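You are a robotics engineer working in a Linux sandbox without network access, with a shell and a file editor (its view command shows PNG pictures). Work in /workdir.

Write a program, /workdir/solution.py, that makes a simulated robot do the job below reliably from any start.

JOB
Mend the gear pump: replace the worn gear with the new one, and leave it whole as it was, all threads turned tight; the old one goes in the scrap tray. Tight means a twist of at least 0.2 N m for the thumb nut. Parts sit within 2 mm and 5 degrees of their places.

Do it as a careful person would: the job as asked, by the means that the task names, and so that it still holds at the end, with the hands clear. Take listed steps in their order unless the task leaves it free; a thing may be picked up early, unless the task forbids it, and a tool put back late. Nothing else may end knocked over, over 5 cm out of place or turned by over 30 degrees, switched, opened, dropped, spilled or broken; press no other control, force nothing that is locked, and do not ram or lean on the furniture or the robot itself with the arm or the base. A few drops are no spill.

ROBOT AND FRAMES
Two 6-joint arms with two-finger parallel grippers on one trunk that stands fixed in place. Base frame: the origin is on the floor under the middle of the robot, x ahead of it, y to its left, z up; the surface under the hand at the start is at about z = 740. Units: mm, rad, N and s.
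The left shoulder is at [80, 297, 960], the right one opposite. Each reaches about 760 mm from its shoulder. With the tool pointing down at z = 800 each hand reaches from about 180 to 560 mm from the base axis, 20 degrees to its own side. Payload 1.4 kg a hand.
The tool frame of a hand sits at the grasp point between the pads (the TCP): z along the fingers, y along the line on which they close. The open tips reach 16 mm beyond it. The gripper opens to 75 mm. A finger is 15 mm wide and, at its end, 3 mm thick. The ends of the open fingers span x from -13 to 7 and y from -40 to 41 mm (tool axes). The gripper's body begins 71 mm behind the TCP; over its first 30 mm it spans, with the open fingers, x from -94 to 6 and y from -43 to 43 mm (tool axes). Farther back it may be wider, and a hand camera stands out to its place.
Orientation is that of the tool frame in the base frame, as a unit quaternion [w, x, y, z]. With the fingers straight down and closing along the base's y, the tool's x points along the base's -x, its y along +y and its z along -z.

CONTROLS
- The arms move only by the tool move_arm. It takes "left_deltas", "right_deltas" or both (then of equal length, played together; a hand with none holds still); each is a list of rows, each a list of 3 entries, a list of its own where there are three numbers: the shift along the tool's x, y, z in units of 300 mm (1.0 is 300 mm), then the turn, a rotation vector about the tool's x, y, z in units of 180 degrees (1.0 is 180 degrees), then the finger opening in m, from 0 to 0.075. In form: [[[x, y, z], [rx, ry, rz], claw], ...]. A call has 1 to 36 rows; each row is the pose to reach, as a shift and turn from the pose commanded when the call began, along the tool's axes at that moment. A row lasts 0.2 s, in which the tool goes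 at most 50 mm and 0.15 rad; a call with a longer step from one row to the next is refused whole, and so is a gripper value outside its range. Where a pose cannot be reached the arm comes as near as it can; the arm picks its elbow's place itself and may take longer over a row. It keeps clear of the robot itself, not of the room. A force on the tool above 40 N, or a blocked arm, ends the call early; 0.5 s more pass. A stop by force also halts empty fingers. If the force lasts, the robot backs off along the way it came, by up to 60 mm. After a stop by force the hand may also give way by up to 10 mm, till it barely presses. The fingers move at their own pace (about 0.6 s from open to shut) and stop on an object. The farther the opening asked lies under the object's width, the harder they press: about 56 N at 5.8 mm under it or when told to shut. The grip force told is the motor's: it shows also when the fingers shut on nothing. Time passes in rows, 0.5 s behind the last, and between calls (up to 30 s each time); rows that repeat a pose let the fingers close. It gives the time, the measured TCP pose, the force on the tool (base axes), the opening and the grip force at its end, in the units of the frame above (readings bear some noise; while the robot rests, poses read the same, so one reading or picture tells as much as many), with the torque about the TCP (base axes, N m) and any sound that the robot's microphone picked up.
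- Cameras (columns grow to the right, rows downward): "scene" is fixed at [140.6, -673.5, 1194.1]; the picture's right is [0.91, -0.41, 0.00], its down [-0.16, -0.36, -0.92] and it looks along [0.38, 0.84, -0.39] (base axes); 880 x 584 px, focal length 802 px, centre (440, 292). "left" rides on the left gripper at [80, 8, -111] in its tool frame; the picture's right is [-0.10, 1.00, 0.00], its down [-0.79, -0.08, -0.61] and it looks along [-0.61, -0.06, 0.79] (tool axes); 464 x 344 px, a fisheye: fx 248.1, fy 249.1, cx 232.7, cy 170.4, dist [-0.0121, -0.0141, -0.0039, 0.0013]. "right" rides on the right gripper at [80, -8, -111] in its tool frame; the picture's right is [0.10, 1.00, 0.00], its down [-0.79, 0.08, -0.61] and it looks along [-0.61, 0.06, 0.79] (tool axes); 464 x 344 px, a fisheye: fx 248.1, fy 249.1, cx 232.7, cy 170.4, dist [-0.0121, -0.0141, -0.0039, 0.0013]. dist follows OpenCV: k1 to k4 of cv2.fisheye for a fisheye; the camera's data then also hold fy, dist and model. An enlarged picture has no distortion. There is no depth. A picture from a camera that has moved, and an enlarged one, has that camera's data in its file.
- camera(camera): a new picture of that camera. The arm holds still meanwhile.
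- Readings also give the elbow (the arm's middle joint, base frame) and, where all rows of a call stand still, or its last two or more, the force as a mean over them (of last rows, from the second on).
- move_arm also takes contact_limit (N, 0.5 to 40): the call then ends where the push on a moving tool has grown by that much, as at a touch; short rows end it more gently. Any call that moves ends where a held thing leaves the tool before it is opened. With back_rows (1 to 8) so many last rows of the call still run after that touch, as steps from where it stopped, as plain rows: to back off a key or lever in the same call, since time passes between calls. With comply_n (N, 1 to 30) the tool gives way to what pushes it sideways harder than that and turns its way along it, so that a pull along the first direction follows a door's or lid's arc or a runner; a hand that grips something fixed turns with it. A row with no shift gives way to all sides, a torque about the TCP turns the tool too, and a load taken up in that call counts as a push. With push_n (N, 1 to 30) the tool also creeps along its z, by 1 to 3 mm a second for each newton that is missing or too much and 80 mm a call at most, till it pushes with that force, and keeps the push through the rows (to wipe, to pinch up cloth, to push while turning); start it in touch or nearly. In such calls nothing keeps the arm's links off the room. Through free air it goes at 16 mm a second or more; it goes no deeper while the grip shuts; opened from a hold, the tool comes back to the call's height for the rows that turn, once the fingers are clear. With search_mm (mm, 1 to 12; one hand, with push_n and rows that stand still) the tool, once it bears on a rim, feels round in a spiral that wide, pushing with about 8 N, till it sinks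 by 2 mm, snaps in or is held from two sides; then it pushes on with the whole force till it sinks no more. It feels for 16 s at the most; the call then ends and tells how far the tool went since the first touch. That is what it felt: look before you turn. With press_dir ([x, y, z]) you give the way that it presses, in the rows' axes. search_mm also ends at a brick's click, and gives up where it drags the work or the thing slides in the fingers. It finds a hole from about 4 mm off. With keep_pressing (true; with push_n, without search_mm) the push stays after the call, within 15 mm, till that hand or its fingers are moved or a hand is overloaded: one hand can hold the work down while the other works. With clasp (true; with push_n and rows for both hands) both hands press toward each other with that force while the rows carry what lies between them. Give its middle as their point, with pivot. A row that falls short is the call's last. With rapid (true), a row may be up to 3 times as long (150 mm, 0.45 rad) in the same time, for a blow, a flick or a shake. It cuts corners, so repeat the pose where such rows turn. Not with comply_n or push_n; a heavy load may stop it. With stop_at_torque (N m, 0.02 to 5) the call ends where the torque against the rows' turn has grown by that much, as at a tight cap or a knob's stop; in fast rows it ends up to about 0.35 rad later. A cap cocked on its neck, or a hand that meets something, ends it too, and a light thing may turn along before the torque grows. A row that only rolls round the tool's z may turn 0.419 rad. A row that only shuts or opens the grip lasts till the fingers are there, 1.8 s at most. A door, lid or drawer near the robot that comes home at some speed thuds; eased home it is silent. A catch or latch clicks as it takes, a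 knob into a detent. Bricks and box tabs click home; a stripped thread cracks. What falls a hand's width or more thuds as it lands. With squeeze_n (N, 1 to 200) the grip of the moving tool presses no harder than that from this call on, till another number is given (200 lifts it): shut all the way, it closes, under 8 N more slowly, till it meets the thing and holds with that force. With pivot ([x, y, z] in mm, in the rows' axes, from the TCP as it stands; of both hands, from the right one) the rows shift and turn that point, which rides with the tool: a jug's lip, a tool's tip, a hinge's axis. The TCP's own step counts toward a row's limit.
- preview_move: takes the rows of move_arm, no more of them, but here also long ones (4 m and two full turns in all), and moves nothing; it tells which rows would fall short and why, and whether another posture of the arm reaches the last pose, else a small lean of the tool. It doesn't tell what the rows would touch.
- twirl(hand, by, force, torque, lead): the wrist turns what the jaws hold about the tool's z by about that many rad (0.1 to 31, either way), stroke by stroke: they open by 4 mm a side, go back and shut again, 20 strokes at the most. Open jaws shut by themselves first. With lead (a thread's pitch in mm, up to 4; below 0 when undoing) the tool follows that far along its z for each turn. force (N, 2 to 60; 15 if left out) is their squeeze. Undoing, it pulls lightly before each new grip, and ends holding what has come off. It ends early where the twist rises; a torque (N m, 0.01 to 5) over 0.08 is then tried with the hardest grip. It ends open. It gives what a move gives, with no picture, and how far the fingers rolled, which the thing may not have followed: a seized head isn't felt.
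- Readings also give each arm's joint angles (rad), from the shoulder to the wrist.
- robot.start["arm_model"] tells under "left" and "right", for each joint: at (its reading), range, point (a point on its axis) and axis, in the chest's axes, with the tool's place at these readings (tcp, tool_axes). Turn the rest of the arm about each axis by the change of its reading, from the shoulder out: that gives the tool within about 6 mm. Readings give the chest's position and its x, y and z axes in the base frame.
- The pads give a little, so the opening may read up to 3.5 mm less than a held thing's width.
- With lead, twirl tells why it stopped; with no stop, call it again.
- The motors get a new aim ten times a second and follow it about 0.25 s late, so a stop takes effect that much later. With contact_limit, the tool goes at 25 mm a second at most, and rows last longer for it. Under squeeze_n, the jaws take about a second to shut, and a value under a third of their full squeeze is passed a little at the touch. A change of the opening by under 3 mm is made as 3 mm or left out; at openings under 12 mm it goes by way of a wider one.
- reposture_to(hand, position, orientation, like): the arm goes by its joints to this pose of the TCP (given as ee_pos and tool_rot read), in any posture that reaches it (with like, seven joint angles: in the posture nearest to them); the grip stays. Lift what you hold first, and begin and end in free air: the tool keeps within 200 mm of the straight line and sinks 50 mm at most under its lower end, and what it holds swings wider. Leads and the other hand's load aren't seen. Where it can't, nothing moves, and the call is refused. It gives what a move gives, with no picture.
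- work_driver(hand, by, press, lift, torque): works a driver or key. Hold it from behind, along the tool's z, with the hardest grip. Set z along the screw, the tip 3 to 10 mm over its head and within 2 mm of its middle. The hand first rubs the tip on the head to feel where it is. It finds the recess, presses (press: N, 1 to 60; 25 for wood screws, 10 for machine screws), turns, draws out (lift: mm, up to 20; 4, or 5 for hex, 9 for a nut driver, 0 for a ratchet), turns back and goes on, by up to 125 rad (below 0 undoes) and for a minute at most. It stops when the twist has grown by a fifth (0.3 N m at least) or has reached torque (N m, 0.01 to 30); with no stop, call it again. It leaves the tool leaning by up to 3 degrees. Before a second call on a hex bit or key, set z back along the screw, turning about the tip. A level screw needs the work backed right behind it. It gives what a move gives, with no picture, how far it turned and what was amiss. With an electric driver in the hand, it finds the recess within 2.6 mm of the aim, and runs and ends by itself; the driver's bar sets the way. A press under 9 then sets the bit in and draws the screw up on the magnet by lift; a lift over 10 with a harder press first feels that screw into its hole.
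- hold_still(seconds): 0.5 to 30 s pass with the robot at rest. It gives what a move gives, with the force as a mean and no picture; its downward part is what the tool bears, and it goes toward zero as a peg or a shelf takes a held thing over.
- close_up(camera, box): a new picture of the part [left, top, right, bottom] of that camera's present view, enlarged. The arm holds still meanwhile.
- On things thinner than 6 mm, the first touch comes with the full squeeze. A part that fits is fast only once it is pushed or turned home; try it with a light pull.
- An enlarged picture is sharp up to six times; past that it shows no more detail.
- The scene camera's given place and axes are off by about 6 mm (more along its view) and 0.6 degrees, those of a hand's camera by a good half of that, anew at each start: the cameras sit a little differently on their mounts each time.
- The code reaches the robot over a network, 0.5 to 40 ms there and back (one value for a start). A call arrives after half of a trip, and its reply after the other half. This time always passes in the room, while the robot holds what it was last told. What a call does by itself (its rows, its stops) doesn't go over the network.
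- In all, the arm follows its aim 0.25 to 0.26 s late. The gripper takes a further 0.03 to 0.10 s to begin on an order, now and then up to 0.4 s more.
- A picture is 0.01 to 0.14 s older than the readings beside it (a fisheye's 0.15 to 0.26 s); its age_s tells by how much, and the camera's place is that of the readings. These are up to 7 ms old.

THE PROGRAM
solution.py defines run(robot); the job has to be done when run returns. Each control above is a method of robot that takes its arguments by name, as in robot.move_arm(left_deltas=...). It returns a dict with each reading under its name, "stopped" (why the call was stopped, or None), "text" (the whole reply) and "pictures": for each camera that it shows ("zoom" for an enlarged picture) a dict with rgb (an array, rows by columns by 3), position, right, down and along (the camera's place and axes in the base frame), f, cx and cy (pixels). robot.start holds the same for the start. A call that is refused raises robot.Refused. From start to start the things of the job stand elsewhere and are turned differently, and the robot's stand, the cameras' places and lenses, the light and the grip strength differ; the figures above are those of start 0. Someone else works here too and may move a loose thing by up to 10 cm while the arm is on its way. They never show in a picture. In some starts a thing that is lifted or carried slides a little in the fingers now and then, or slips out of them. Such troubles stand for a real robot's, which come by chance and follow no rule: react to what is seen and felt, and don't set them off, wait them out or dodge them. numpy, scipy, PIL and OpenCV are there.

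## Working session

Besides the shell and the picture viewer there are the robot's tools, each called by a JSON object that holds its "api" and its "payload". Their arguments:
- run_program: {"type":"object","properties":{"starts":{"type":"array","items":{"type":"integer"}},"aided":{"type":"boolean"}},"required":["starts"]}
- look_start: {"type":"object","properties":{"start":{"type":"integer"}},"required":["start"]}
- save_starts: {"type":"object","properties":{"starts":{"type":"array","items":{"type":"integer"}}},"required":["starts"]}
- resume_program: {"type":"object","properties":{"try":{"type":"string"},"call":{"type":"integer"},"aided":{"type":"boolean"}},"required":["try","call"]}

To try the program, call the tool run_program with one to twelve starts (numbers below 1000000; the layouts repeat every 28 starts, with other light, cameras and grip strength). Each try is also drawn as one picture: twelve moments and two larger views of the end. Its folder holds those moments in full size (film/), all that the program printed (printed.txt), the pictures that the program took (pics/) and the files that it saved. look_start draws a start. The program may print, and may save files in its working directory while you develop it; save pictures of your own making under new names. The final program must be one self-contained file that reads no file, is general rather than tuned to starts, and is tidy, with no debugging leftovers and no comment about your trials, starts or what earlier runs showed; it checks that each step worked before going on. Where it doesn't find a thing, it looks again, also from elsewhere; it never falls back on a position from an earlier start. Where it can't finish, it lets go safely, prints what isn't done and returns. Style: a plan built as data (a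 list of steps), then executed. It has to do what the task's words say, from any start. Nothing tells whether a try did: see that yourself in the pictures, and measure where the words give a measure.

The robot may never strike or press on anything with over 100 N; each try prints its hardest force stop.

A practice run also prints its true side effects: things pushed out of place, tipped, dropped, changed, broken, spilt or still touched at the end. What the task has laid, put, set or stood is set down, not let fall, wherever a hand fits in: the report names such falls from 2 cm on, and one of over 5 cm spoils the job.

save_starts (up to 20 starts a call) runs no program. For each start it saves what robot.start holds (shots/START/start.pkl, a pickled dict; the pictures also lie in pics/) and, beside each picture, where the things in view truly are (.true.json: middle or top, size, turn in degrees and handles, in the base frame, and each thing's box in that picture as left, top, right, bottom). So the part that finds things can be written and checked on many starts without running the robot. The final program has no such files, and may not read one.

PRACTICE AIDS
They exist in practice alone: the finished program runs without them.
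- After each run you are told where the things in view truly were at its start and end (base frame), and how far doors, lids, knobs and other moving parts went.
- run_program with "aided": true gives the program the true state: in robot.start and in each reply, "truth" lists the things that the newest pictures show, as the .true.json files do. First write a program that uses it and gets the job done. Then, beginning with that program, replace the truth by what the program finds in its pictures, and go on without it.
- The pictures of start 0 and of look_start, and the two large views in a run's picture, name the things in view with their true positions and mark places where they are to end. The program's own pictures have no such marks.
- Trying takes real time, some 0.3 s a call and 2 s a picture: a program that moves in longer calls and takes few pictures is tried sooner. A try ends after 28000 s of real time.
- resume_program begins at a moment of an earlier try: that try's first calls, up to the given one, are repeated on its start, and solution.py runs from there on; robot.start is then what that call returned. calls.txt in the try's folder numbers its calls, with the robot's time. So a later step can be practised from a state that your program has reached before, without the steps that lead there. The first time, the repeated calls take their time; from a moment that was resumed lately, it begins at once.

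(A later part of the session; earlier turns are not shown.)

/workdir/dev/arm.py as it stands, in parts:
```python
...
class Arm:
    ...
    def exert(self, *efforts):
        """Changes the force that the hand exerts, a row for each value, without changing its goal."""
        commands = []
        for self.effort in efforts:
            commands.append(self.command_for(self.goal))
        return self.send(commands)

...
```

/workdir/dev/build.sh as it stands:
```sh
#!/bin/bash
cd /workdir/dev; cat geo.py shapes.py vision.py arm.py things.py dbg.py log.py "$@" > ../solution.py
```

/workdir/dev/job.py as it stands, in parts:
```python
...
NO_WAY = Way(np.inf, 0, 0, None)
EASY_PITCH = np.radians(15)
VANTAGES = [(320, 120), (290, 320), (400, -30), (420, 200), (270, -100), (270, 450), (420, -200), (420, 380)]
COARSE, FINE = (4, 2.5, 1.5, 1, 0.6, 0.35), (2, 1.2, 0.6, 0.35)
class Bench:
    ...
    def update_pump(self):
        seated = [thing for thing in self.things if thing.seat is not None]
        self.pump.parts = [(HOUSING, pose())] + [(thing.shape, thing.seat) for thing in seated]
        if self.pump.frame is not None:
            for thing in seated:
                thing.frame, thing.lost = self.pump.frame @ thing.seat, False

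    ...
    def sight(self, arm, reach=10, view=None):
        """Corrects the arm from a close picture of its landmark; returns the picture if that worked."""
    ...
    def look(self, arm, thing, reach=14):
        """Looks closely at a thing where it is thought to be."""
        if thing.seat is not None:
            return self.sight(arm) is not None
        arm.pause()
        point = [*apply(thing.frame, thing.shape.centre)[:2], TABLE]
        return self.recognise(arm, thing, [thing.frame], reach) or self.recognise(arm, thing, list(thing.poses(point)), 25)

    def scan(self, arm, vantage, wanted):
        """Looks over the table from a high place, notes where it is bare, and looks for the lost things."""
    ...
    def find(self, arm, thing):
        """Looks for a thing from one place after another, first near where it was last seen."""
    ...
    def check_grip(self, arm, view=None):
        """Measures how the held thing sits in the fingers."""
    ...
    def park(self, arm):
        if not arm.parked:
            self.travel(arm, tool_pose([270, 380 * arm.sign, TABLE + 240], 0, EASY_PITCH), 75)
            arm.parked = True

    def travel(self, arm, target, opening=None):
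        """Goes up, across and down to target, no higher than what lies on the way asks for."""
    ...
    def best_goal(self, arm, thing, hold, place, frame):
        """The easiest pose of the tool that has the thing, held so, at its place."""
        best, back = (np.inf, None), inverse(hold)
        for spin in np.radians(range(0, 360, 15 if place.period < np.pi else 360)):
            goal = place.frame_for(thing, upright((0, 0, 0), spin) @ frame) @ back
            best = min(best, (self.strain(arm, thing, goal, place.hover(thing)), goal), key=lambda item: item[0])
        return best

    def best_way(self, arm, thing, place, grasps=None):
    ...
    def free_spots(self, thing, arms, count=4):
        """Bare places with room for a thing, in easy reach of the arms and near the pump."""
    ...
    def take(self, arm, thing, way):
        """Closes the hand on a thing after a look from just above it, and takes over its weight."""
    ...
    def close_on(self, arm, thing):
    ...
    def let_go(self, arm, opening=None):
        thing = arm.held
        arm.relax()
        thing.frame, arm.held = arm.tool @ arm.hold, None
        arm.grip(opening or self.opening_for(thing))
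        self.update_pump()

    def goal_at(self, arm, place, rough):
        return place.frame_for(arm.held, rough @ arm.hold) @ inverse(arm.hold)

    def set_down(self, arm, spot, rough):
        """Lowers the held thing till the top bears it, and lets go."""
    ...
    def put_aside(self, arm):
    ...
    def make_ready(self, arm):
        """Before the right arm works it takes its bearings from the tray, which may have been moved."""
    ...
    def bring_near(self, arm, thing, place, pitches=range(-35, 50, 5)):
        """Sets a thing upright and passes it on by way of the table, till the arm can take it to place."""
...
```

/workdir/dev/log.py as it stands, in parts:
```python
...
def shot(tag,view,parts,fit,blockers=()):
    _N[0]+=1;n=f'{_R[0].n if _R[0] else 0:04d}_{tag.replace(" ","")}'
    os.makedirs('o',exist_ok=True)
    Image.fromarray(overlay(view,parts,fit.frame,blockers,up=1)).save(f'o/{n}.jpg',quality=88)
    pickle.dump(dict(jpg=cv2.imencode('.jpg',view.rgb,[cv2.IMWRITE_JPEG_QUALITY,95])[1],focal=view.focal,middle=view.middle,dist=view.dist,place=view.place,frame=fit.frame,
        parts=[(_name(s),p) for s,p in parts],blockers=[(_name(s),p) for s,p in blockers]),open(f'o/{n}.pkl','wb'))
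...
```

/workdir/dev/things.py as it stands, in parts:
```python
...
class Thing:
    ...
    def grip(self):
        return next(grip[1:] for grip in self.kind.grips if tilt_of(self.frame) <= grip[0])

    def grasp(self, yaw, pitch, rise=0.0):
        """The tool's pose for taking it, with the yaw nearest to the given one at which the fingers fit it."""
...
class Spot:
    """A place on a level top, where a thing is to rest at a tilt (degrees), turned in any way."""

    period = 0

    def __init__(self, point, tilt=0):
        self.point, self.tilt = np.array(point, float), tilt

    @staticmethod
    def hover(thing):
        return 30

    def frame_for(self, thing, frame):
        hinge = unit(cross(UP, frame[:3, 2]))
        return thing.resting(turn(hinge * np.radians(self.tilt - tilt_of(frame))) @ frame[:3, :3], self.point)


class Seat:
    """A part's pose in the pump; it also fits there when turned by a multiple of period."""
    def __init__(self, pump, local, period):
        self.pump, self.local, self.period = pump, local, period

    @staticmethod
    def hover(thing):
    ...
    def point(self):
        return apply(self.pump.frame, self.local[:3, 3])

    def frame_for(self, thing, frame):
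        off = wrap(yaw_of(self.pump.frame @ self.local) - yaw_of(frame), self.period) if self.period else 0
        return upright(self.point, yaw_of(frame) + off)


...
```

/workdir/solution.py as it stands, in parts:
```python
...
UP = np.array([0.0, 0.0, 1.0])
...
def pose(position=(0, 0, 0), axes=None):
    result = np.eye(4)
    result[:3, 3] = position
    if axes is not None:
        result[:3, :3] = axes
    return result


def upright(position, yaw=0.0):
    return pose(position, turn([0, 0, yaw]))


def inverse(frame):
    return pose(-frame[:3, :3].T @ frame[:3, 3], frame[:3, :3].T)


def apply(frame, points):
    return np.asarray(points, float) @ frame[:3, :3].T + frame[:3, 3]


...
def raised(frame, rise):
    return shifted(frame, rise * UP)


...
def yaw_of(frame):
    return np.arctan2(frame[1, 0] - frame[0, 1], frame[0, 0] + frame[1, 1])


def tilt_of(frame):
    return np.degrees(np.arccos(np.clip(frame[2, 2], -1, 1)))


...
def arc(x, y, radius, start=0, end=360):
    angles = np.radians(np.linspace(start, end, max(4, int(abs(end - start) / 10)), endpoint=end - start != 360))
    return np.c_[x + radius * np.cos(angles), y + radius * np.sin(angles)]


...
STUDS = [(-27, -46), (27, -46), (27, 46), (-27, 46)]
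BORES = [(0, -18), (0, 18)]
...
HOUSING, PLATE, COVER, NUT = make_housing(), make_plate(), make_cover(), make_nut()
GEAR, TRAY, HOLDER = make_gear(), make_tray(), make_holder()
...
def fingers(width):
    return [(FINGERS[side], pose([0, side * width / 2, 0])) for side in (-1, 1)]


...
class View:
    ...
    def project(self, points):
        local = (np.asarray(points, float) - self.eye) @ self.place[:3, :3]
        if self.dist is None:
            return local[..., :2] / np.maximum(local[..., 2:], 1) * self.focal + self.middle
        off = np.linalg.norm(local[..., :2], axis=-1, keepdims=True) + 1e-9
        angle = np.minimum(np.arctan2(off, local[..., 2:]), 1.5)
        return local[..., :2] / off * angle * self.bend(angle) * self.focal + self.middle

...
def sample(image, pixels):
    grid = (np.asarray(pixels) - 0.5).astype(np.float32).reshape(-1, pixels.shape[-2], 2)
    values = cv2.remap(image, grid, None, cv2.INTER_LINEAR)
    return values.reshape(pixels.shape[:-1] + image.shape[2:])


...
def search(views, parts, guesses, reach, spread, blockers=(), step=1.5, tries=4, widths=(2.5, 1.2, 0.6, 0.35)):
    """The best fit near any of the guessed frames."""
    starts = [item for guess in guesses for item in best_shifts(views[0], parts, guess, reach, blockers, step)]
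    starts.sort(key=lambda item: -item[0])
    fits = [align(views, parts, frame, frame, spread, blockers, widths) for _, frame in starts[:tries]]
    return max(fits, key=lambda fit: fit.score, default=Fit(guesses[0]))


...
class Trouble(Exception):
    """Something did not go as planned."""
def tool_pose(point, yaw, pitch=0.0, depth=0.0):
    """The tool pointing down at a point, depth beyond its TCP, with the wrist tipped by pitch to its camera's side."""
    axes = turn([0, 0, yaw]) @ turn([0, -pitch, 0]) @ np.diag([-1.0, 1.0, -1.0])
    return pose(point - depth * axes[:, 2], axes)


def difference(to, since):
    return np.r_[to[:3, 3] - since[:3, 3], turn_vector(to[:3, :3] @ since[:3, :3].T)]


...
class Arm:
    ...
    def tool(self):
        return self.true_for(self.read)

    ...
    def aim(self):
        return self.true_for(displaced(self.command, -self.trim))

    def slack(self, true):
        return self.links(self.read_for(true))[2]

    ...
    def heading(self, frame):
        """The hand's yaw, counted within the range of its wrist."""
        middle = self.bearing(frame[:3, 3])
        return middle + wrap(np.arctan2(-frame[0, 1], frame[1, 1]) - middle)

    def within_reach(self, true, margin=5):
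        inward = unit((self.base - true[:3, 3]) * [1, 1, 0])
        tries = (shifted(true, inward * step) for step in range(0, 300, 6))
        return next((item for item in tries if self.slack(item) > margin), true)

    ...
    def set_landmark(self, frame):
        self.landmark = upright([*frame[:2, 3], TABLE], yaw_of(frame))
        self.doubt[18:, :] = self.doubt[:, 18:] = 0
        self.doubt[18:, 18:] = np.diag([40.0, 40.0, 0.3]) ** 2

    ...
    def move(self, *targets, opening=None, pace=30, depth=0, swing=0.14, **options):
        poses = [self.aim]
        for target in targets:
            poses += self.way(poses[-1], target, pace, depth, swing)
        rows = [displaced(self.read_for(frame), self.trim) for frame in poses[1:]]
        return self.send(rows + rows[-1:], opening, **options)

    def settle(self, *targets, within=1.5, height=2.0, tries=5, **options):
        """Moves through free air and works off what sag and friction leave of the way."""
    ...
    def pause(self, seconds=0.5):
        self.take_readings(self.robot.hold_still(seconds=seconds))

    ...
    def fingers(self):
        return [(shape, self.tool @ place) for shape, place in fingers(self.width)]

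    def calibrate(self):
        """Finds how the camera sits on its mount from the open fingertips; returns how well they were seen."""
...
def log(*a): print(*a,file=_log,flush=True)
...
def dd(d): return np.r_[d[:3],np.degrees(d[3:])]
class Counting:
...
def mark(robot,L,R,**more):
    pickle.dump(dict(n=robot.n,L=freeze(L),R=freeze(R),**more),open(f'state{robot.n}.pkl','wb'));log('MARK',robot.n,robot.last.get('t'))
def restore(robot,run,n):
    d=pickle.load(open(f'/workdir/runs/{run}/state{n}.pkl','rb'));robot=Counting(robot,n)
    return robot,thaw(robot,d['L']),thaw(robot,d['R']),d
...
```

```bash
cd /workdir/dev; python - <<'E'
t=open('things.py').read()
t=t.replace('''    @staticmethod
    def hover(thing):
        return 30
''','').replace("    period = 0\n","    period, hover = 0, 30\n")
t=t.replace('''    @staticmethod
    def hover(thing):
        return thing.kind.entry + 15

''','').replace("        self.pump, self.local, self.period = pump, local, period\n","        self.pump, self.local, self.period = pump, local, period\n        self.hover = 80 - local[2, 3]\n")
open('things.py','w').write(t)
j=open('job.py').read()
j=j.replace("place.hover(thing)","place.hover")
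open('job.py','w').write(j)
E
cat > steps.py <<'E'


# ---------------------------------------------------------------- the job

THREAD, HEAD = 6.0, 19.5


class Job(Bench):
    """The steps of the repair. Each can be begun anew from whatever state a trouble has left."""

    def ready_hands(self):
        for arm in (self.right, self.left):
            self.park(arm)
            for yaw in (0.5, -0.5, 0):
                arm.pause()
                if arm.calibrate():
                    break
                arm.move(tool_pose(arm.aim[:3, 3], yaw, EASY_PITCH))

    def over_pump(self, off, yaw, reach=10):
        arm = self.left
        self.travel(arm, arm.within_reach(tool_pose(self.pump.frame[:3, 3] + off, yaw, EASY_PITCH)), 75)
        return self.sight(arm, reach)

    def find_pump(self):
        arm = self.left
        arm.landmark, self.pump.lost = None, True
        for vantage in VANTAGES:
            self.scan(arm, vantage, [self.holder, self.pump])
            if not self.pump.lost:
                break
        else:
            raise Trouble("the pump was not found")
        self.holder.lost = True
        arm.set_landmark(self.pump.frame)
        self.sight(arm, 30)
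        views = [self.over_pump(off, yaw, 14) for off, yaw in
                 (((-50, 0, 170), 0), ((-40, 70, 140), -1.1), ((-40, -70, 140), 0.9), ((-30, 0, 130), 0))]
        if sum(view is not None for view in views) < 3:
            raise Trouble("the pump was not seen well")

    def survey(self):
        wanted = [self.tray, self.holder, self.new_gear]
        x, y = self.pump.frame[:2, 3]
        for count, vantage in enumerate([(x - 170, y + 200), (x - 170, y), (x - 170, y - 200), (x - 70, y - 260)] + VANTAGES):
            self.scan(self.left, vantage, wanted)
            if count >= 3 and not any(thing.lost for thing in wanted):
                return
        for thing in (self.tray, self.new_gear):
            if thing.lost:
                self.find(self.right, thing)

    def lay_out_new_gear(self):
        self.bring_near(self.left, self.new_gear, Seat(self.pump, pose([0, 0, 75]), 0), range(0, 30, 5))

    def sweep(self, stud):
        """The pitch, and the least and greatest yaw, with which the left hand can turn the nut on a stud."""
        arm, head, best = self.left, apply(self.pump.frame, [*stud, 58 + HEAD]), (0, None)
        yaws = arm.bearing(head) + np.radians(np.arange(-130, 131, 5))
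        for pitch in np.radians([15, 20, 25, 30]):
            fits = [min(arm.slack(tool_pose(head + rise * UP, yaw, pitch, 9.5)) for rise in (-5, 30)) > 7 for yaw in yaws]
            runs, count = ndimage.label(fits)
            for run in range(1, count + 1):
                if np.sum(runs == run) > best[0] + 6:
                    best = np.sum(runs == run), (pitch, *yaws[runs == run][[0, -1]])
        if best[1] is None:
            raise Trouble("a thumb nut is out of reach")
        return best[1]

    def stroke(self, nut, pitch, start, end, **options):
        """Turns the held nut from one yaw to another, following the thread; returns why it stopped early, if it did."""
        arm, rise = self.left, (end - start) / (2 * np.pi)
        stopped = arm.move(nut.grasp(end, pitch, rise), depth=9.5, **options)
        nut.seat = raised(nut.seat, (arm.heading(arm.tool) - start) / (2 * np.pi))
        self.update_pump()
        return stopped

    def approach_nut(self, nut, yaw, pitch):
        arm = self.left
        self.travel(arm, nut.grasp(yaw, pitch, 32), 75)
        if self.sight(arm) is None:
            raise Trouble("the pump was not seen well")
        arm.settle(nut.grasp(yaw, pitch, 18), opening=36, within=2.5, height=4)
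        arm.settle(nut.grasp(yaw, pitch), pace=8, height=1.2)

    def unscrew(self, index):
        arm, nut = self.left, self.nuts[index]
        if nut.seat is not None:
            pitch, low, high = self.sweep(STUDS[index])
            log('sweep', np.degrees([pitch, low, high]))  #DEV
            self.approach_nut(nut, low, pitch)
            for _ in range(int(2.2 * THREAD * 2 * np.pi / (high - low))):
                self.close_on(arm, nut)
                start = arm.tool
                arm.effort = 3.5 * UP * (nut.seat[2, 3] > 58 + THREAD / 2)
                self.stroke(nut, pitch, low, high)
                log(f'  stroke z {nut.seat[2, 3]:.1f} rose {arm.tool[2, 3] - start[2, 3]:.1f}', dd(difference(arm.tool, arm.aim)), arm.force, arm.torque)  #DEV
                if arm.tool[2, 3] - start[2, 3] > 5:
                    break
                arm.held, arm.effort = None, np.zeros(3)
                nut.seat[2, 3] = min(nut.seat[2, 3], 58 + THREAD)
                arm.grip(36)
                arm.move(nut.grasp(low, pitch), depth=9.5)
            else:
                raise Trouble("a thumb nut does not come off")
            arm.effort = nut.kind.weight * UP
            arm.settle(nut.grasp(high, pitch, 18), pace=4, within=3, height=4)
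            nut.seat = None
            self.update_pump()
            self.put_aside(arm)
        if nut.lost:
            self.find(arm, nut)

    def lift_off(self, name):
        arm, thing = self.left, getattr(self, name)
        if thing.seat is not None:
            grasps = self.grasps(arm, thing, range(0, 35, 5))
            ways = [(self.best_way(arm, thing, Spot(point), grasps), Spot(point)) for point in self.free_spots(thing, {arm}, 3)]
            way, spot = min(ways, key=lambda item: item[0].cost, default=(NO_WAY, None))
            log('  way', way.cost, np.degrees([way.yaw, way.pitch]), spot.point)  #DEV
            if way is NO_WAY:
                raise Trouble(f"the {thing.name} can't be moved aside")
            self.take(arm, thing, way)
            self.set_down(arm, spot, way.goal)
        if thing.lost:
            self.find(arm, thing)

    def gear_in(self, view, bore):
        """The fit of the gear in a bore, in the pump's frame, and how brown the gear's face is."""
        blockers = self.left.fingers() + [(HOUSING, self.pump.frame)]
        guesses = [self.pump.frame @ upright([*bore, 11], yaw) for yaw in np.radians(range(0, 30, 5))]
        fit = search([view], self.worn_gear.parts, guesses, 1, (0.6, 0.6, 0.6, 1, 1, 6), blockers, 1, 6, (1, 0.6, 0.35))
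        face = apply(self.pump.frame, np.c_[arc(*bore, 12), np.full(36, 42)])
        red, _, blue = np.log(np.median(sample(view.rgb, view.project(face)[None])[0], 0) + 8.0)
        shot(f'bore{bore[1]}', view, self.worn_gear.parts, fit, blockers)  #DEV
        log(f'  bore {bore} {fit.score:.2f} {fit.count} phase {np.degrees(yaw_of(inverse(self.pump.frame) @ fit.frame)):.1f} brown {red - blue:.2f}')  #DEV
        return upright([*bore, 11], yaw_of(inverse(self.pump.frame) @ fit.frame)), fit.score, red - blue

    def views_of_gears(self):
        for off, yaw in (((-20, 0, 120), 0), ((10, 0, 110), 0.3), ((0, 30, 120), -1.0), ((0, -30, 120), 1.0)):
            view = self.over_pump(off, yaw)
            if view is not None:
                yield view

    def tell_gears_apart(self):
        for view in self.views_of_gears():
            sound, worn = sorted((self.gear_in(view, bore) for bore in BORES), key=lambda gear: gear[2])
            if worn[2] - sound[2] > 0.15 and min(worn[1], sound[1]) > 0.4:
                self.worn_gear.seat, self.sound_gear.seat = worn[0], sound[0]
                return self.update_pump()
        raise Trouble("the worn gear can't be told from the sound one")

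    def take_out_worn_gear(self):
        arm, gear = self.left, self.worn_gear
        if gear.seat is not None:
            grasps = self.grasps(arm, gear, range(5, 35, 5))
            spots = [Spot(point) for point in self.free_spots(gear, {self.left, self.right})]
            way, spot = min(((self.best_way(arm, gear, spot, grasps), spot) for spot in spots),
                            key=lambda item: item[0].cost, default=(NO_WAY, None))
            log('  way', way.cost, np.degrees([way.yaw, way.pitch]), spot.point)  #DEV
            if way is NO_WAY:
                raise Trouble("the worn gear can't be moved aside")
            self.take(arm, gear, way)
            self.set_down(arm, spot, way.goal)
        if gear.lost:
            self.find(arm, gear)

    def in_tray(self):
        gear = self.worn_gear
        local = apply(inverse(self.tray.frame) @ gear.frame, GEAR.centre)
        return not gear.lost and np.all(np.abs(local) < [60, 45, 34])

    def scrap_worn_gear(self):
        arm, gear = self.right, self.worn_gear
        self.make_ready(arm)
        if gear.lost:
            self.find(arm, gear)
        if not self.in_tray():
            way = self.bring_near(arm, gear, Spot(self.tray.frame[:3, 3] + 4 * UP))
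            self.make_ready(arm)
            self.take(arm, gear, way)
            self.travel(arm, raised(way.goal, 50))
            if self.sight(arm, 25) is None:
                raise Trouble("the scrap tray has moved")
            self.set_down(arm, Spot(self.tray.frame[:3, 3] + 4 * UP), way.goal)
            self.travel(arm, arm.within_reach(raised(arm.aim, 70)), 75)
            gear.lost = not self.look(arm, gear)
        if not self.in_tray():
            raise Trouble("the worn gear is not seen in the scrap tray")

    def height_over(self, seat):
        arm = self.left
        return (arm.tool @ arm.hold)[2, 3] - seat.point[2]

    def sinks_to(self, seat, height):
        """Presses the held thing down lightly, and stirs it if it is caught; tells whether it has sunk to that height."""
        arm, thing = self.left, self.left.held
        bearing = thing.kind.weight * UP
        for sideways in (0, 1.5, 2.5, 3.5):
            if self.height_over(seat) < height:
                break
            circle = arc(0, 0, sideways)[::3] if sideways else np.zeros((0, 2))
            arm.exert(*[bearing + [x, y, -1.5] for x, y in circle], bearing - 1.5 * UP)
            log(f'  pressed {sideways} height {self.height_over(seat):.1f}', dd(difference(arm.tool, arm.aim)), arm.force)  #DEV
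        arm.effort = bearing
        return self.height_over(seat) < height

    def insert(self, seat, rough, end):
        """Lines the held thing up over its seat by sight and lets it slide in, to the height end over the seat."""
        arm, thing = self.left, self.left.held
        entry = thing.kind.entry
        self.travel(arm, raised(self.goal_at(arm, seat, rough), seat.hover))
        for attempt in range(6):
            for count in range(4):
                self.sight(arm)
                self.check_grip(arm)
                goal = self.goal_at(arm, seat, rough)
                miss = difference(seat.frame_for(thing, arm.tool @ arm.hold), arm.tool @ arm.hold)
                log('  line up', dd(miss))  #DEV
                if count and np.linalg.norm(miss[:2]) + 40 * abs(miss[5]) < 1 and np.linalg.norm(miss[3:5]) < 0.03:
                    break
                if np.linalg.norm(miss[:2]) > 3:
                    arm.settle(raised(goal, max(-miss[2], entry + 4)), pace=6)
                arm.settle(raised(goal, entry + 4), pace=6, within=0.6, height=1.2)
            for height in sorted({max(end, entry - 6), max(end, entry - 14), end}, reverse=True):
                arm.move(raised(goal, height), pace=2.5)
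                log(f'  lowered to {height} height {self.height_over(seat):.1f}', dd(difference(arm.tool, arm.aim)), arm.force)  #DEV
                if not self.sinks_to(seat, height + 2):
                    break
            else:
                return
            arm.move(raised(goal, entry + 5), pace=4)
        raise Trouble(f"the {thing.name} does not go into its place")

    def seated(self, thing, local):
        """Looks whether a part lies in the pump as it should, within a millimetre or so."""
        for off, yaw in (((-50, 0, 110), 0), ((-40, 50, 110), -0.9), ((-40, -50, 110), 0.9)):
            view = self.over_pump(off, yaw)
            if view is not None:
                guesses = [self.pump.frame @ raised(local, rise) for rise in (0, 4, 9, 15, 22)]
                blockers = self.blockers(self.left, thing)
                fit = search([view], thing.parts, guesses, 2, (0.7, 0.7, 3, 2, 2, 4), blockers, 1, 8, FINE)
                found = inverse(self.pump.frame) @ fit.frame
                shot('seated', view, thing.parts, fit, blockers)  #DEV
                log(f'  seated {thing.name} {fit.score:.2f} {fit.count}', dd(difference(found, local)))  #DEV
                if fit.score > 0.45 and abs(found[2, 3] - local[2, 3]) < 1.5 and tilt_of(found) < 2.5:
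                    return True
        return False

    def fit_part(self, thing, local, period):
        arm, seat = self.left, Seat(self.pump, local, period)
        way = self.bring_near(arm, thing, seat, range(0, 35, 5))
        self.take(arm, thing, way)
        self.insert(seat, way.goal, 0)
        arm.exert(-2 * UP)
        log(f'  home {self.height_over(seat):.1f}')  #DEV
        self.let_go(arm)
        thing.seat = local
        self.update_pump()
        if not self.seated(thing, local):
            raise Trouble(f"the {thing.name} does not lie as it should")

    def fit_new_gear(self):
        for view in self.views_of_gears():
            seat, score, _ = self.gear_in(view, self.sound_gear.seat[:2, 3])
            if score > 0.4:
                self.sound_gear.seat = seat
                break
        sound = self.sound_gear.seat
        self.fit_part(self.new_gear, upright([0, -sound[1, 3], 11], np.pi / 12 - yaw_of(sound)), np.pi / 6)

    def put_back(self, name, height):
        self.fit_part(getattr(self, name), pose([0, 0, height]), 2 * np.pi)

    def screw_on(self, index):
        arm, nut, stud = self.left, self.nuts[index], STUDS[index]
        pitch, low, high = self.sweep(stud)
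        seat = Seat(self.pump, pose([*stud, 58]), 0)
        way = self.bring_near(arm, nut, seat, [np.degrees(pitch)])
        self.take(arm, nut, way)
        self.insert(seat, tool_pose(seat.point + HEAD * UP, high, pitch, 9.5), THREAD)
        nut.seat = raised(seat.local, THREAD)
        self.update_pump()
        mark(self, -1)
        for count in range(16):
            start = arm.tool
            arm.effort = -2.5 * UP
            stopped = self.stroke(nut, pitch, high, low, stop_at_torque=0.25)
            log(f'  stroke z {nut.seat[2, 3]:.1f} sank {start[2, 3] - arm.tool[2, 3]:.1f} tool {arm.tool[2, 3]:.1f}', dd(difference(arm.tool, arm.aim)), arm.force, arm.torque, stopped)  #DEV
            if stopped:
                break
            if count < 3:
                z = arm.tool[2, 3]
                arm.exert(3.5 * UP); log(f'  pull rose {arm.tool[2, 3] - z:.1f}', arm.force)
                arm.exert(-2.5 * UP); log(f'  back {arm.tool[2, 3] - z:.1f}')
            arm.held, arm.effort = None, np.zeros(3)
            arm.grip(36)
            arm.move(nut.grasp(high, pitch), depth=9.5)
            self.close_on(arm, nut)
        self.let_go(arm)
        self.seated(nut, seat.local)

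    def clear_hands(self):
        for arm in (self.left, self.right):
            self.park(arm)

    def recover(self):
        """Sets down what a hand still holds and lifts the hands clear."""
        for arm in (self.left, self.right):
            if arm.held and arm.held.seat is not None:
                self.let_go(arm)
            elif arm.held:
                self.put_aside(arm)


PLAN = [
    ("get the hands ready", Job.ready_hands),
    ("find the pump", Job.find_pump),
    ("find the new gear, the tray and free places", Job.survey),
    ("stand the new gear up within reach", Job.lay_out_new_gear),
    *[(f"take off thumb nut {index + 1}", Job.unscrew, index) for index in range(4)],
    ("take off the cover", Job.lift_off, "cover"),
    ("take off the wear plate", Job.lift_off, "plate"),
    ("tell the worn gear from the sound one", Job.tell_gears_apart),
    ("take out the worn gear", Job.take_out_worn_gear),
    ("put the worn gear in the scrap tray", Job.scrap_worn_gear),
    ("fit the new gear", Job.fit_new_gear),
    ("put the wear plate back", Job.put_back, "plate", 42),
    ("put the cover back", Job.put_back, "cover", 50),
    *[(f"screw on thumb nut {index + 1}", Job.screw_on, index) for index in (0, 2, 1, 3)],
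    ("take the hands clear", Job.clear_hands),
]
E
cat > devrun.py <<'E'


def play(job, first, last, tries=3):
    for index in range(first, last):
        label, action, *args = PLAN[index]
        log('STEP', index, label, 'call', _R[0].n, 't', _R[0].t)
        for attempt in range(tries):
            try:
                job.recover()
                action(job, *args)
                break
            except Trouble as trouble:
                log('TROUBLE', trouble);print('TROUBLE', index, trouble)
        else:
            return
        mark(job, index + 1)
E
cat > go.sh <<'E'
#!/bin/bash
# go.sh new LAST | go.sh RUN CALL LAST [FIRST]
cd /workdir/dev
if [ "$1" = new ]; then echo -e "def run(robot):\n    play(Job(Counting(robot)), 0, $2)" > /tmp/r.py
else echo -e "def run(robot):\n    job, index = restore(robot, '$1', $2)\n    play(job, ${4:-index}, $3)" > /tmp/r.py; fi
./build.sh job.py steps.py devrun.py /tmp/r.py; python -m pyflakes ../solution.py 2>/dev/null | grep -v "imported but\|redefinition"
E
chmod +x go.sh; ./go.sh new 4; python -c "import ast;ast.parse(open('/workdir/solution.py').read())"
```

```text
(no output)
```

{"api": "run_program", "payload": {"starts": [0,7,23]}}

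```text
start 0: the program ran to its end; ended at 51 s after 45 calls; force stops 0; side effects: none; picture: runs/017_start0/film.png
truly, at the start (base frame, mm): new gear middle [500.0, 56.0, 768.0], turned -120.0 degrees; beige wear plate middle [438.0, 230.0, 786.0], turned -90.0 degrees; pump cover middle [438.0, 230.0, 801.0], turned -90.0 degrees; thumb nut middle [411.0, 276.0, 810.0], turned -90.0 degrees; thumb nut middle [465.0, 276.0, 810.0], turned -90.0 degrees; thumb nut middle [411.0, 184.0, 810.0], turned -90.0 degrees; thumb nut middle [465.0, 184.0, 810.0], turned -90.0 degrees; scrap top [538.0, -150.0, 744.0], turned -90.0 degrees; gear holder middle [418.0, 10.0, 749.0], turned -90.0 degrees; scrap tray middle [538.0, -150.0, 754.0], turned -90.0 degrees; leaflet middle [685.0, 147.0, 873.0], turned -90.0 degrees
truly, at the end (base frame, mm): new gear middle [500.0, 56.0, 768.0], turned -120.0 degrees; beige wear plate middle [438.0, 230.0, 786.0], turned -90.0 degrees; pump cover middle [438.0, 230.0, 801.0], turned -90.0 degrees; thumb nut middle [411.0, 276.0, 810.0], turned -90.0 degrees; thumb nut middle [465.0, 276.0, 810.0], turned -90.0 degrees; thumb nut middle [411.0, 184.0, 810.0], turned -90.0 degrees; thumb nut middle [465.0, 184.0, 810.0], turned -90.0 degrees; scrap top [538.0, -150.0, 744.0], turned -90.0 degrees; gear holder middle [418.0, 10.0, 749.0], turned -90.0 degrees; green lead middle [359.0, -488.0, 743.0]; scrap tray middle [538.0, -150.0, 754.0], turned -90.0 degrees; green plug middle [477.0, -462.0, 747.0], turned -90.0 degrees; green plug middle [477.0, -514.0, 747.0], turned -90.0 degrees; yellow plug middle [474.0, -566.0, 747.0], turned -90.0 degrees; leaflet middle [685.0, 147.0, 873.0], turned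 -90.0 degrees

start 7: the program crashed; ended at 121 s after 103 calls; force stops 0; side effects: none; picture: runs/017_start7/film.png
truly, at the start (base frame, mm): new gear middle [288.0, 190.0, 759.0], turned 2.0 degrees; beige wear plate middle [438.0, 280.0, 786.0], turned -90.0 degrees; pump cover middle [438.0, 280.0, 801.0], turned -90.0 degrees; thumb nut middle [411.0, 326.0, 810.0], turned -90.0 degrees; thumb nut middle [465.0, 326.0, 810.0], turned -90.0 degrees; thumb nut middle [411.0, 234.0, 810.0], turned -90.0 degrees; thumb nut middle [465.0, 234.0, 810.0], turned -90.0 degrees; scrap top [538.0, -100.0, 744.0], turned -90.0 degrees; gear holder middle [368.0, 74.0, 749.0], turned -89.0 degrees; leaflet middle [650.0, 286.0, 873.0], turned -82.0 degrees; scrap tray middle [538.0, -100.0, 754.0], turned -90.0 degrees
truly, at the end (base frame, mm): new gear middle [382.0, 463.0, 761.0], turned 77.0 degrees; beige wear plate middle [438.0, 280.0, 786.0], turned -90.0 degrees; pump cover middle [438.0, 280.0, 801.0], turned -90.0 degrees; thumb nut middle [411.0, 326.0, 810.0], turned -90.0 degrees; thumb nut middle [465.0, 326.0, 810.0], turned -90.0 degrees; thumb nut middle [411.0, 234.0, 810.0], turned -90.0 degrees; thumb nut middle [465.0, 234.0, 810.0], turned -90.0 degrees; scrap top [538.0, -100.0, 744.0], turned -90.0 degrees; green lead middle [359.0, -438.0, 743.0]; green plug middle [477.0, -412.0, 747.0], turned -90.0 degrees; green plug middle [477.0, -464.0, 747.0], turned -90.0 degrees; yellow plug middle [474.0, -516.0, 747.0], turned -90.0 degrees; leaflet middle [650.0, 286.0, 873.0], turned -82.0 degrees; gear holder middle [368.0, 74.0, 749.0], turned -89.0 degrees
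Traceback (most recent call last):
  File "solution.py", line 1669, in run
    play(Job(Counting(robot)), 0, 4)
    ~~~~^^^^^^^^^^^^^^^^^^^^^^^^^^^^
  File "solution.py", line 1661, in play
    action(job, *args)
    ~~~~~~^^^^^^^^^^^^
  File "solution.py", line 1373, in lay_out_new_gear
    self.bring_near(self.left, self.new_gear, Seat(self.pump, pose([0, 0, 75]), 0), range(0, 30, 5))
    ~~~~~~~~~~~~~~~^^^^^^^^^^^^^^^^^^^^^^^^^^^^^^^^^^^^^^^^^^^^^^^^^^^^^^^^^^^^^^^^^^^^^^^^^^^^^^^^^
  File "solution.py", line 1318, in bring_near
    thing.lost = not self.look(carrier, thing)
                     ~~~~~~~~~^^^^^^^^^^^^^^^^
  File "solution.py", line 1052, in look
    return self.recognise(arm, thing, [thing.frame], reach) or self.recognise(arm, thing, list(thing.poses(point)), 25)
                                                                                          ~~~~^^^^^^^^^^^^^^^^^^^^
  File "solution.py", line 809, in poses
    yield self.resting(turn([0, 0, yaw]) @ turn([0, tilt, 0]) @ turn([0, 0, phase]), point)
          ~~~~~~~~~~~~^^^^^^^^^^^^^^^^^^^^^^^^^^^^^^^^^^^^^^^^^^^^^^^^^^^^^^^^^^^^^^^^^^^^^
  File "solution.py", line 801, in resting
    return pose(point - [centre[0], centre[1], lowest if axes[2, 2] < 0.99 else 0], axes)
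                ~~~~~~^~~~~~~~~~~~~~~~~~~~~~~~~~~~~~~~~~~~~~~~~~~~~~~~~~~~~~~~~~~~
TypeError: unsupported operand type(s) for -: 'list' and 'list'

start 23: the program ran to its end; ended at 110 s after 92 calls; force stops 0; side effects: none; picture: runs/017_start23/film.png
truly, at the start (base frame, mm): new gear middle [464.0, -16.0, 765.0], turned 11.0 degrees; beige wear plate middle [438.0, 180.0, 786.0], turned -90.0 degrees; pump cover middle [438.0, 180.0, 801.0], turned -90.0 degrees; thumb nut middle [411.0, 226.0, 810.0], turned -90.0 degrees; thumb nut middle [465.0, 226.0, 810.0], turned -90.0 degrees; thumb nut middle [411.0, 134.0, 810.0], turned -90.0 degrees; thumb nut middle [465.0, 134.0, 810.0], turned -90.0 degrees; scrap top [538.0, -200.0, 744.0], turned -90.0 degrees; gear holder middle [391.0, -36.0, 749.0], turned -119.0 degrees; leaflet middle [638.0, 159.0, 873.0], turned -80.0 degrees; scrap tray middle [538.0, -200.0, 754.0], turned -90.0 degrees
truly, at the end (base frame, mm): new gear middle [418.0, 356.0, 768.0], turned 0.0 degrees; beige wear plate middle [438.0, 180.0, 786.0], turned -90.0 degrees; pump cover middle [438.0, 180.0, 801.0], turned -90.0 degrees; thumb nut middle [411.0, 226.0, 810.0], turned -90.0 degrees; thumb nut middle [465.0, 226.0, 810.0], turned -90.0 degrees; thumb nut middle [411.0, 134.0, 810.0], turned -90.0 degrees; thumb nut middle [465.0, 134.0, 810.0], turned -90.0 degrees; scrap top [538.0, -200.0, 744.0], turned -90.0 degrees; leaflet middle [638.0, 159.0, 873.0], turned -80.0 degrees; green lead middle [358.0, -538.0, 743.0]; green plug middle [477.0, -512.0, 747.0], turned -90.0 degrees; green plug middle [477.0, -564.0, 747.0], turned -90.0 degrees; yellow plug middle [474.0, -616.0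, 747.0], turned -90.0 degrees; scrap tray middle [538.0, -200.0, 754.0], turned -90.0 degrees; gear holder middle [391.0, -36.0, 749.0], turned -119.0 degrees
TROUBLE 3 the new gear did not come up
```

```bash
cd /workdir; for d in runs/017_*; do echo == $d; grep -v "settle\|calib" $d/log.txt | cut -c1-170; done
```

```text
== runs/017_start0
STEP 0 get the hands ready call 0 t 0
MARK call 6 t 8.3 next step 1
STEP 1 find the pump call 6 t 8.3
  look gear holder True 0.78 298/298 at [419.87   6.81 743.14] tilt 1 yaw -88
  look pump True 0.66 1191/1200 at [434.99 227.37 736.76] tilt 1 yaw 2
  sight 0.66 1190 corr [-0.2  2.2  1.3  1.  -0.  -0.6]
  sight 0.59 1182 corr [-1.  -0.1  0.4 -0.   0.1 -0.8]
  sight 0.63 1159 corr [ 0.7  0.3  0.5  0.1 -0.3 -0.6]
  sight 0.62 1087 corr [-0.4  0.5 -0.9 -0.4  0.2  0.1]
  sight 0.56 1055 corr [-0.3 -1.  -0.1  0.2  0.1 -0.4]
MARK call 25 t 32.8 next step 2
STEP 2 find the new gear, the tray and free places call 25 t 32.8
  look scrap tray False 0.32 358/358 at [ 510.04 -128.1   739.21] tilt 1 yaw -1
  look scrap tray False 0.27 358/358 at [ 535.46 -146.49  741.63] tilt 2 yaw -2
  look gear holder True 0.73 299/299 at [409.59  12.36 738.37] tilt 1 yaw -90
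  look new gear True 0.69 293/297 at [493.64  55.49 736.27] tilt 0 yaw 29
  look scrap tray False 0.38 357/357 at [ 520.53 -138.92  734.77] tilt 1 yaw -1
  look scrap tray False 0.34 358/357 at [ 540.15 -161.67  741.41] tilt 1 yaw -1
  look scrap tray False 0.49 154/357 at [ 522.06 -168.4   741.12] tilt 1 yaw -1
  look scrap tray True 0.63 320/357 at [ 532.94 -149.31  745.88] tilt 0 yaw -90
MARK call 45 t 51.4 next step 3
STEP 3 stand the new gear up within reach call 45 t 51.4
  direct new gear cost 1.80 [-30.02  10.  ]
MARK call 45 t 51.4 next step 4
== runs/017_start23
STEP 0 get the hands ready call 0 t 0
MARK call 6 t 8.2 next step 1
STEP 1 find the pump call 6 t 8.2
  look gear holder True 0.66 284/284 at [395.82 -45.43 745.12] tilt 2 yaw 62
  look pump True 0.67 1140/1198 at [438.99 172.28 738.34] tilt 2 yaw 1
  sight 0.65 1142 corr [-1.2  3.8  0.9  1.8  0.4 -1. ]
  sight 0.60 1172 corr [-0.5  0.1 -0.   0.   0.1  0.6]
  sight 0.62 1166 corr [ 1.2 -0.   1.1  0.1 -0.6 -1.1]
  sight 0.63 1073 corr [-0.8  0.4 -1.8 -0.4  0.5 -0. ]
  sight 0.57 1056 corr [-0.1 -0.9  0.   0.2  0.1 -0.4]
MARK call 25 t 32.7 next step 2
STEP 2 find the new gear, the tray and free places call 25 t 32.7
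  look scrap tray False 0.27 358/358 at [ 534.86 -203.29  741.69] tilt 2 yaw -2
  look scrap tray False 0.31 358/358 at [ 507.75 -180.03  741.12] tilt 1 yaw -1
  look gear holder True 0.63 299/299 at [380.34 -34.5  739.43] tilt 0 yaw 60
  look new gear True 0.64 214/233 at [442.9   -7.38 740.43] tilt 39 yaw -55
  look scrap tray False 0.33 358/358 at [ 537.47 -212.06  743.03] tilt 1 yaw -0
  look scrap tray False 0.41 328/358 at [ 544.48 -187.2   737.68] tilt 2 yaw 1
  look scrap tray False 0.33 164/357 at [ 521.79 -221.49  739.55] tilt 1 yaw -1
  look scrap tray True 0.69 305/357 at [ 533.44 -202.56  742.52] tilt 2 yaw -91
MARK call 45 t 51.5 next step 3
STEP 3 stand the new gear up within reach call 45 t 51.5
  direct new gear cost inf [0. 0.]
  relay by left to [416. 356. 740.] 0 cost 5.60 [-41.31  15.  ] goal pitch -54.0
  look new gear True 0.59 295/297 at [449.13  -5.08 745.79] tilt 39 yaw -56
  look new gear True 0.63 300/302 at [448.54  -4.63 746.98] tilt 39 yaw -55
  closed on new gear w 11.0 F [-2.5  1.8  0.3] [ 0.04 -0.03  0.01]
  lifted [-1.8  1.8  1.4  0.3  0.4  0. ] [ 1.5 -0.6 -2.8]
TROUBLE the new gear did not come up
  direct new gear cost inf [0. 0.]
  relay by left to [416. 356. 740.] 0 cost 5.76 [-41.65  15.  ] goal pitch -54.0
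  look new gear True 0.56 297/300 at [445.04  -3.31 747.3 ] tilt 39 yaw -56
  look new gear True 0.62 300/302 at [444.58  -3.54 746.83] tilt 39 yaw -56
  closed on new gear w 11.2 F [ 1.  -0.9 -0.1] [-0.01 -0.01  0.  ]
  lifted [-0.3 -1.   7.7  0.1  0.3 -0.1] [-1.4  1.2 -2.8]
  held new gear 0.63 242 moved [-0.   0.   1.   5.9 -0.1  4.6] tilt 0.3 w 11.0
  down [-0.6  0.6 -1.6  0.2  0.2  0.1] [0.3 0.8 1.9]
  look new gear True 0.71 268/270 at [414.09 355.96 739.9 ] tilt 0 yaw -61
  direct new gear cost 0.96 [15.01  0.  ]
MARK call 92 t 109.6 next step 4
== runs/017_start7
STEP 0 get the hands ready call 0 t 0
MARK call 6 t 8.0 next step 1
STEP 1 find the pump call 6 t 8.0
  look gear holder True 0.70 284/283 at [382.12  45.49 747.65] tilt 4 yaw -93
  look pump True 0.68 1052/1194 at [468.11 246.72 747.4 ] tilt 5 yaw -4
  sight 0.66 1052 corr [-10.6   8.7  -0.2   2.    4.6  -3.2]
  sight 0.62 1135 corr [-0.9 -0.6 -2.7 -0.7  0.8  8.9]
  sight 0.62 1167 corr [-0.8 -2.5  1.3 -0.6 -0.6 -0.7]
  sight 0.66 1084 corr [-1.8  1.  -0.4 -0.2  0.4 -0.7]
  sight 0.59 1063 corr [ 0.1 -1.3 -0.5  0.1  0.  -0.2]
MARK call 25 t 33.4 next step 2
STEP 2 find the new gear, the tray and free places call 25 t 33.4
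  look scrap tray False 0.26 358/358 at [ 535.15 -113.62  742.23] tilt 2 yaw -1
  look scrap tray False 0.33 358/358 at [518.45 -92.2  733.76] tilt 5 yaw 1
  look gear holder True 0.74 299/299 at [351.76  72.34 742.81] tilt 0 yaw -89
  look new gear True 0.59 312/310 at [294.37 175.97 775.33] tilt 125 yaw 175
  look scrap tray False 0.34 358/358 at [ 529.86 -115.35  741.25] tilt 1 yaw -1
  look scrap tray False 0.42 326/358 at [535.11 -88.7  737.6 ] tilt 2 yaw 1
  look scrap tray False 0.43 132/337 at [ 508.83 -120.04  740.41] tilt 0 yaw 0
  look scrap tray True 0.61 315/357 at [ 520.55 -103.52  742.61] tilt 1 yaw -89
MARK call 45 t 52.2 next step 3
STEP 3 stand the new gear up within reach call 45 t 52.2
  direct new gear cost inf [0. 0.]
  relay by left to [308. 476. 740.] 90 cost 1.36 [-22.86  10.  ] goal pitch 25.0
  look new gear True 0.76 231/246 at [295.13 175.09 772.13] tilt 122 yaw 172
  look new gear True 0.71 289/289 at [294.6  174.73 772.95] tilt 124 yaw 173
  closed on new gear w 40.0 F [ 1.1 -0.1  1.5] [ 0.01  0.02 -0.01]
  lifted [-1.7  1.7  6.8  0.2  0.4  0.1] [-0.6 -0.4 -3.7]
  held new gear 0.68 274 moved [-0.5 -0.8  2.4 -0.7  2.8  0.9] tilt 88.8 w 40.0
  down [ 1.1  1.5  1.4  0.5 -0.6  0.1] [ 1.2 -0.2 -0.5]
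  look new gear True 0.65 287/287 at [331.55 490.65 762.34] tilt 90 yaw -128
  direct new gear cost inf [0. 0.]
  relay by left to [308. 476. 740.] 38 cost 2.15 [36.15 20.  ] goal pitch 32.0
  look new gear True 0.65 281/281 at [331.61 491.84 761.97] tilt 90 yaw -128
  look new gear True 0.69 280/280 at [331.09 492.19 761.97] tilt 91 yaw -128
  closed on new gear w 40.0 F [0.5 1.  1. ] [-0.02  0.05  0.04]
  lifted [-4.3 -3.4  5.9 -0.6  0.9  0.1] [-0.6  1.1 -4. ]
  held new gear 0.76 256 moved [ 0.6 -0.3  0.1  0.1  1.7  0.6] tilt 38.0 w 40.0
  down [-0.1 -0.1  3.  -0.4  0.3 -0.1] [-1.7 -0.7  1.9]
  look new gear False 0.09 290/292 at [337.97 469.15 742.35] tilt 35 yaw -178
```

```bash
cd /workdir; ls runs/017_start7/o | tail -12 | tr '\n' ' '; tail -12 runs/017_start7/calls.txt | cut -c1-150; python - <<'E'
import glob,cv2,numpy as np
fs=sorted(glob.glob('/workdir/runs/017_start7/o/*.jpg'))[-6:]
ims=[cv2.imread(f) for f in fs];ims=[cv2.resize(i,(440,int(440*i.shape[0]/i.shape[1]))) for i in ims]
H=max(i.shape[0] for i in ims);M=np.zeros((2*H,1320,3),np.uint8)
for k,i in enumerate(ims): M[k//3*H:k//3*H+i.shape[0],k%3*440:k%3*440+440]=i
cv2.imwrite('/tmp/m.png',M)
E
```

```text
0063_held.jpg 0063_held.pkl 0074_newgear.jpg 0074_newgear.pkl 0077_newgear.jpg 0077_newgear.pkl 0081_newgear.jpg 0081_newgear.pkl 0092_held.jpg 0092_held.pkl 0103_newgear.jpg 0103_newgear.pkl 92 109.4 s close_up
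93 110.6 s move_arm
94 111.3 s move_arm
95 112.1 s move_arm
96 113.4 s move_arm
97 114.5 s move_arm
98 115.3 s move_arm
99 116.0 s move_arm
100 117.3 s move_arm
101 119.9 s move_arm
102 120.9 s hold_still
103 120.9 s close_up
```

View /tmp/m.png

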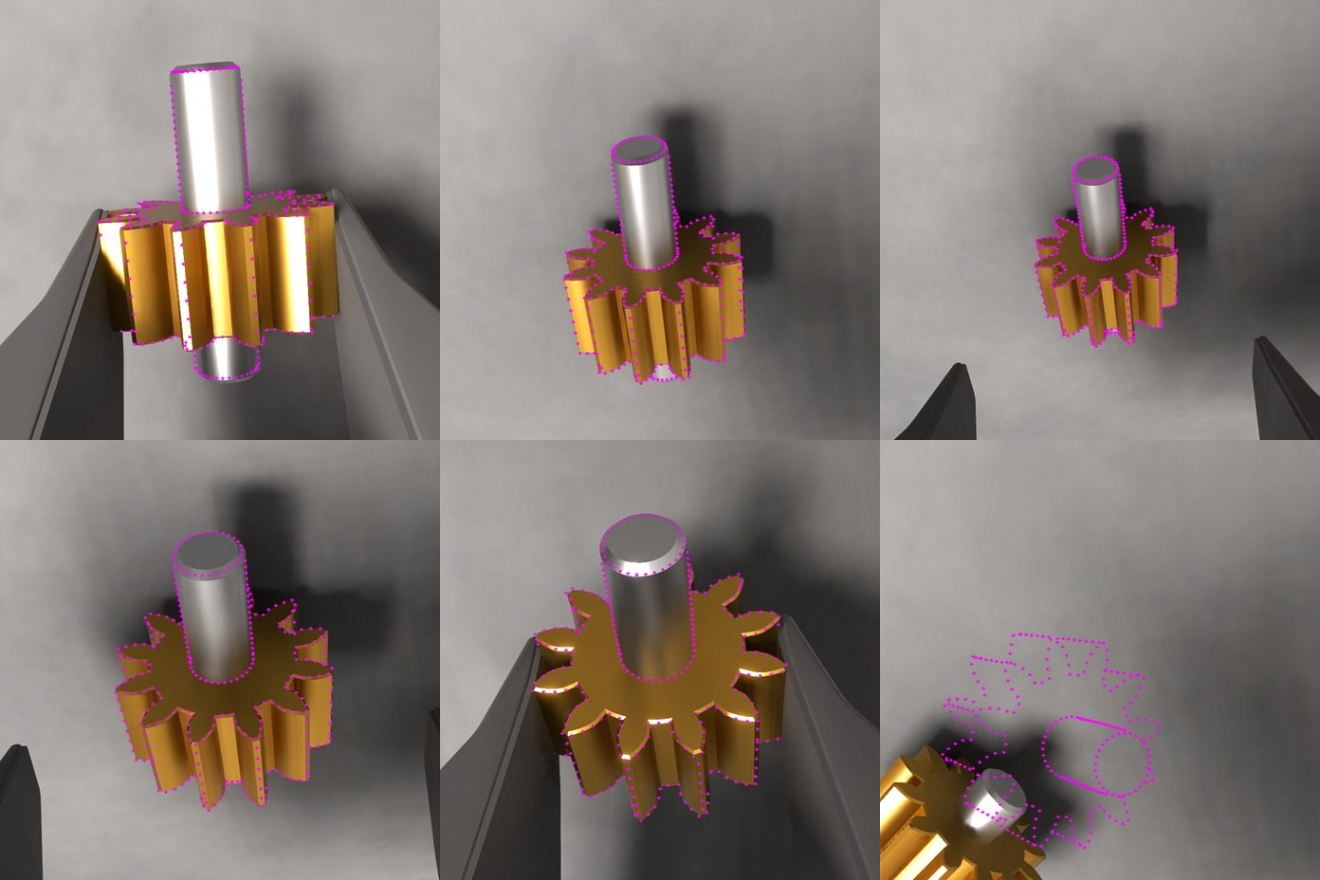

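```bash
cd /workdir; ls runs/017_start7/film | tr '\n' ' '; tail -9 runs/017_start7/log.txt | cut -c1-200; python - <<'E'
import glob,cv2,numpy as np
fs=sorted(glob.glob('/workdir/runs/017_start7/film/*.png'))[-4:]
ims=[cv2.imread(f) for f in fs];print([i.shape for i in ims]);ims=[cv2.resize(i,(660,440)) for i in ims]
cv2.imwrite('/tmp/m.png',np.vstack([np.hstack(ims[:2]),np.hstack(ims[2:])]))
E
```

```text
00_0s.png 01_11s.png 02_24s.png 03_30s.png 04_44s.png 05_59s.png 06_70s.png 07_81s.png 08_92s.png 09_98s.png 10_109s.png 11_121s.png     settle 0 True [ 1.4  0.3 -1.4  0.2 -0.2 -0.1] trim [-1.7 -1.9 -0.5 -0.3  0.4  0.1]
    settle 1 True [-0.  -0.3 -0.2 -0.1 -0.3 -0.1] trim [-1.5 -1.8 -1.6 -0.1  0.4  0.1]
  closed on new gear w 40.0 F [0.5 1.  1. ] [-0.02  0.05  0.04]
  lifted [-4.3 -3.4  5.9 -0.6  0.9  0.1] [-0.6  1.1 -4. ]
    settle 1 True [ 2.2  0.8  0.4  0.2 -0.2 -0.2] trim [ 1.3  0.4  0.9  0.4 -0.2 -0. ]
  held new gear 0.76 256 moved [ 0.6 -0.3  0.1  0.1  1.7  0.6] tilt 38.0 w 40.0
    settle 2 True [-1.3 -0.4  0.6 -0.1  0.4  0.2] trim [-4.2 -2.7  1.2 -1.   1.4 -0.2]
  down [-0.1 -0.1  3.  -0.4  0.3 -0.1] [-1.7 -0.7  1.9]
  look new gear False 0.09 290/292 at [337.97 469.15 742.35] tilt 35 yaw -178
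[(400, 640, 3), (400, 640, 3), (400, 640, 3), (400, 640, 3)]
```

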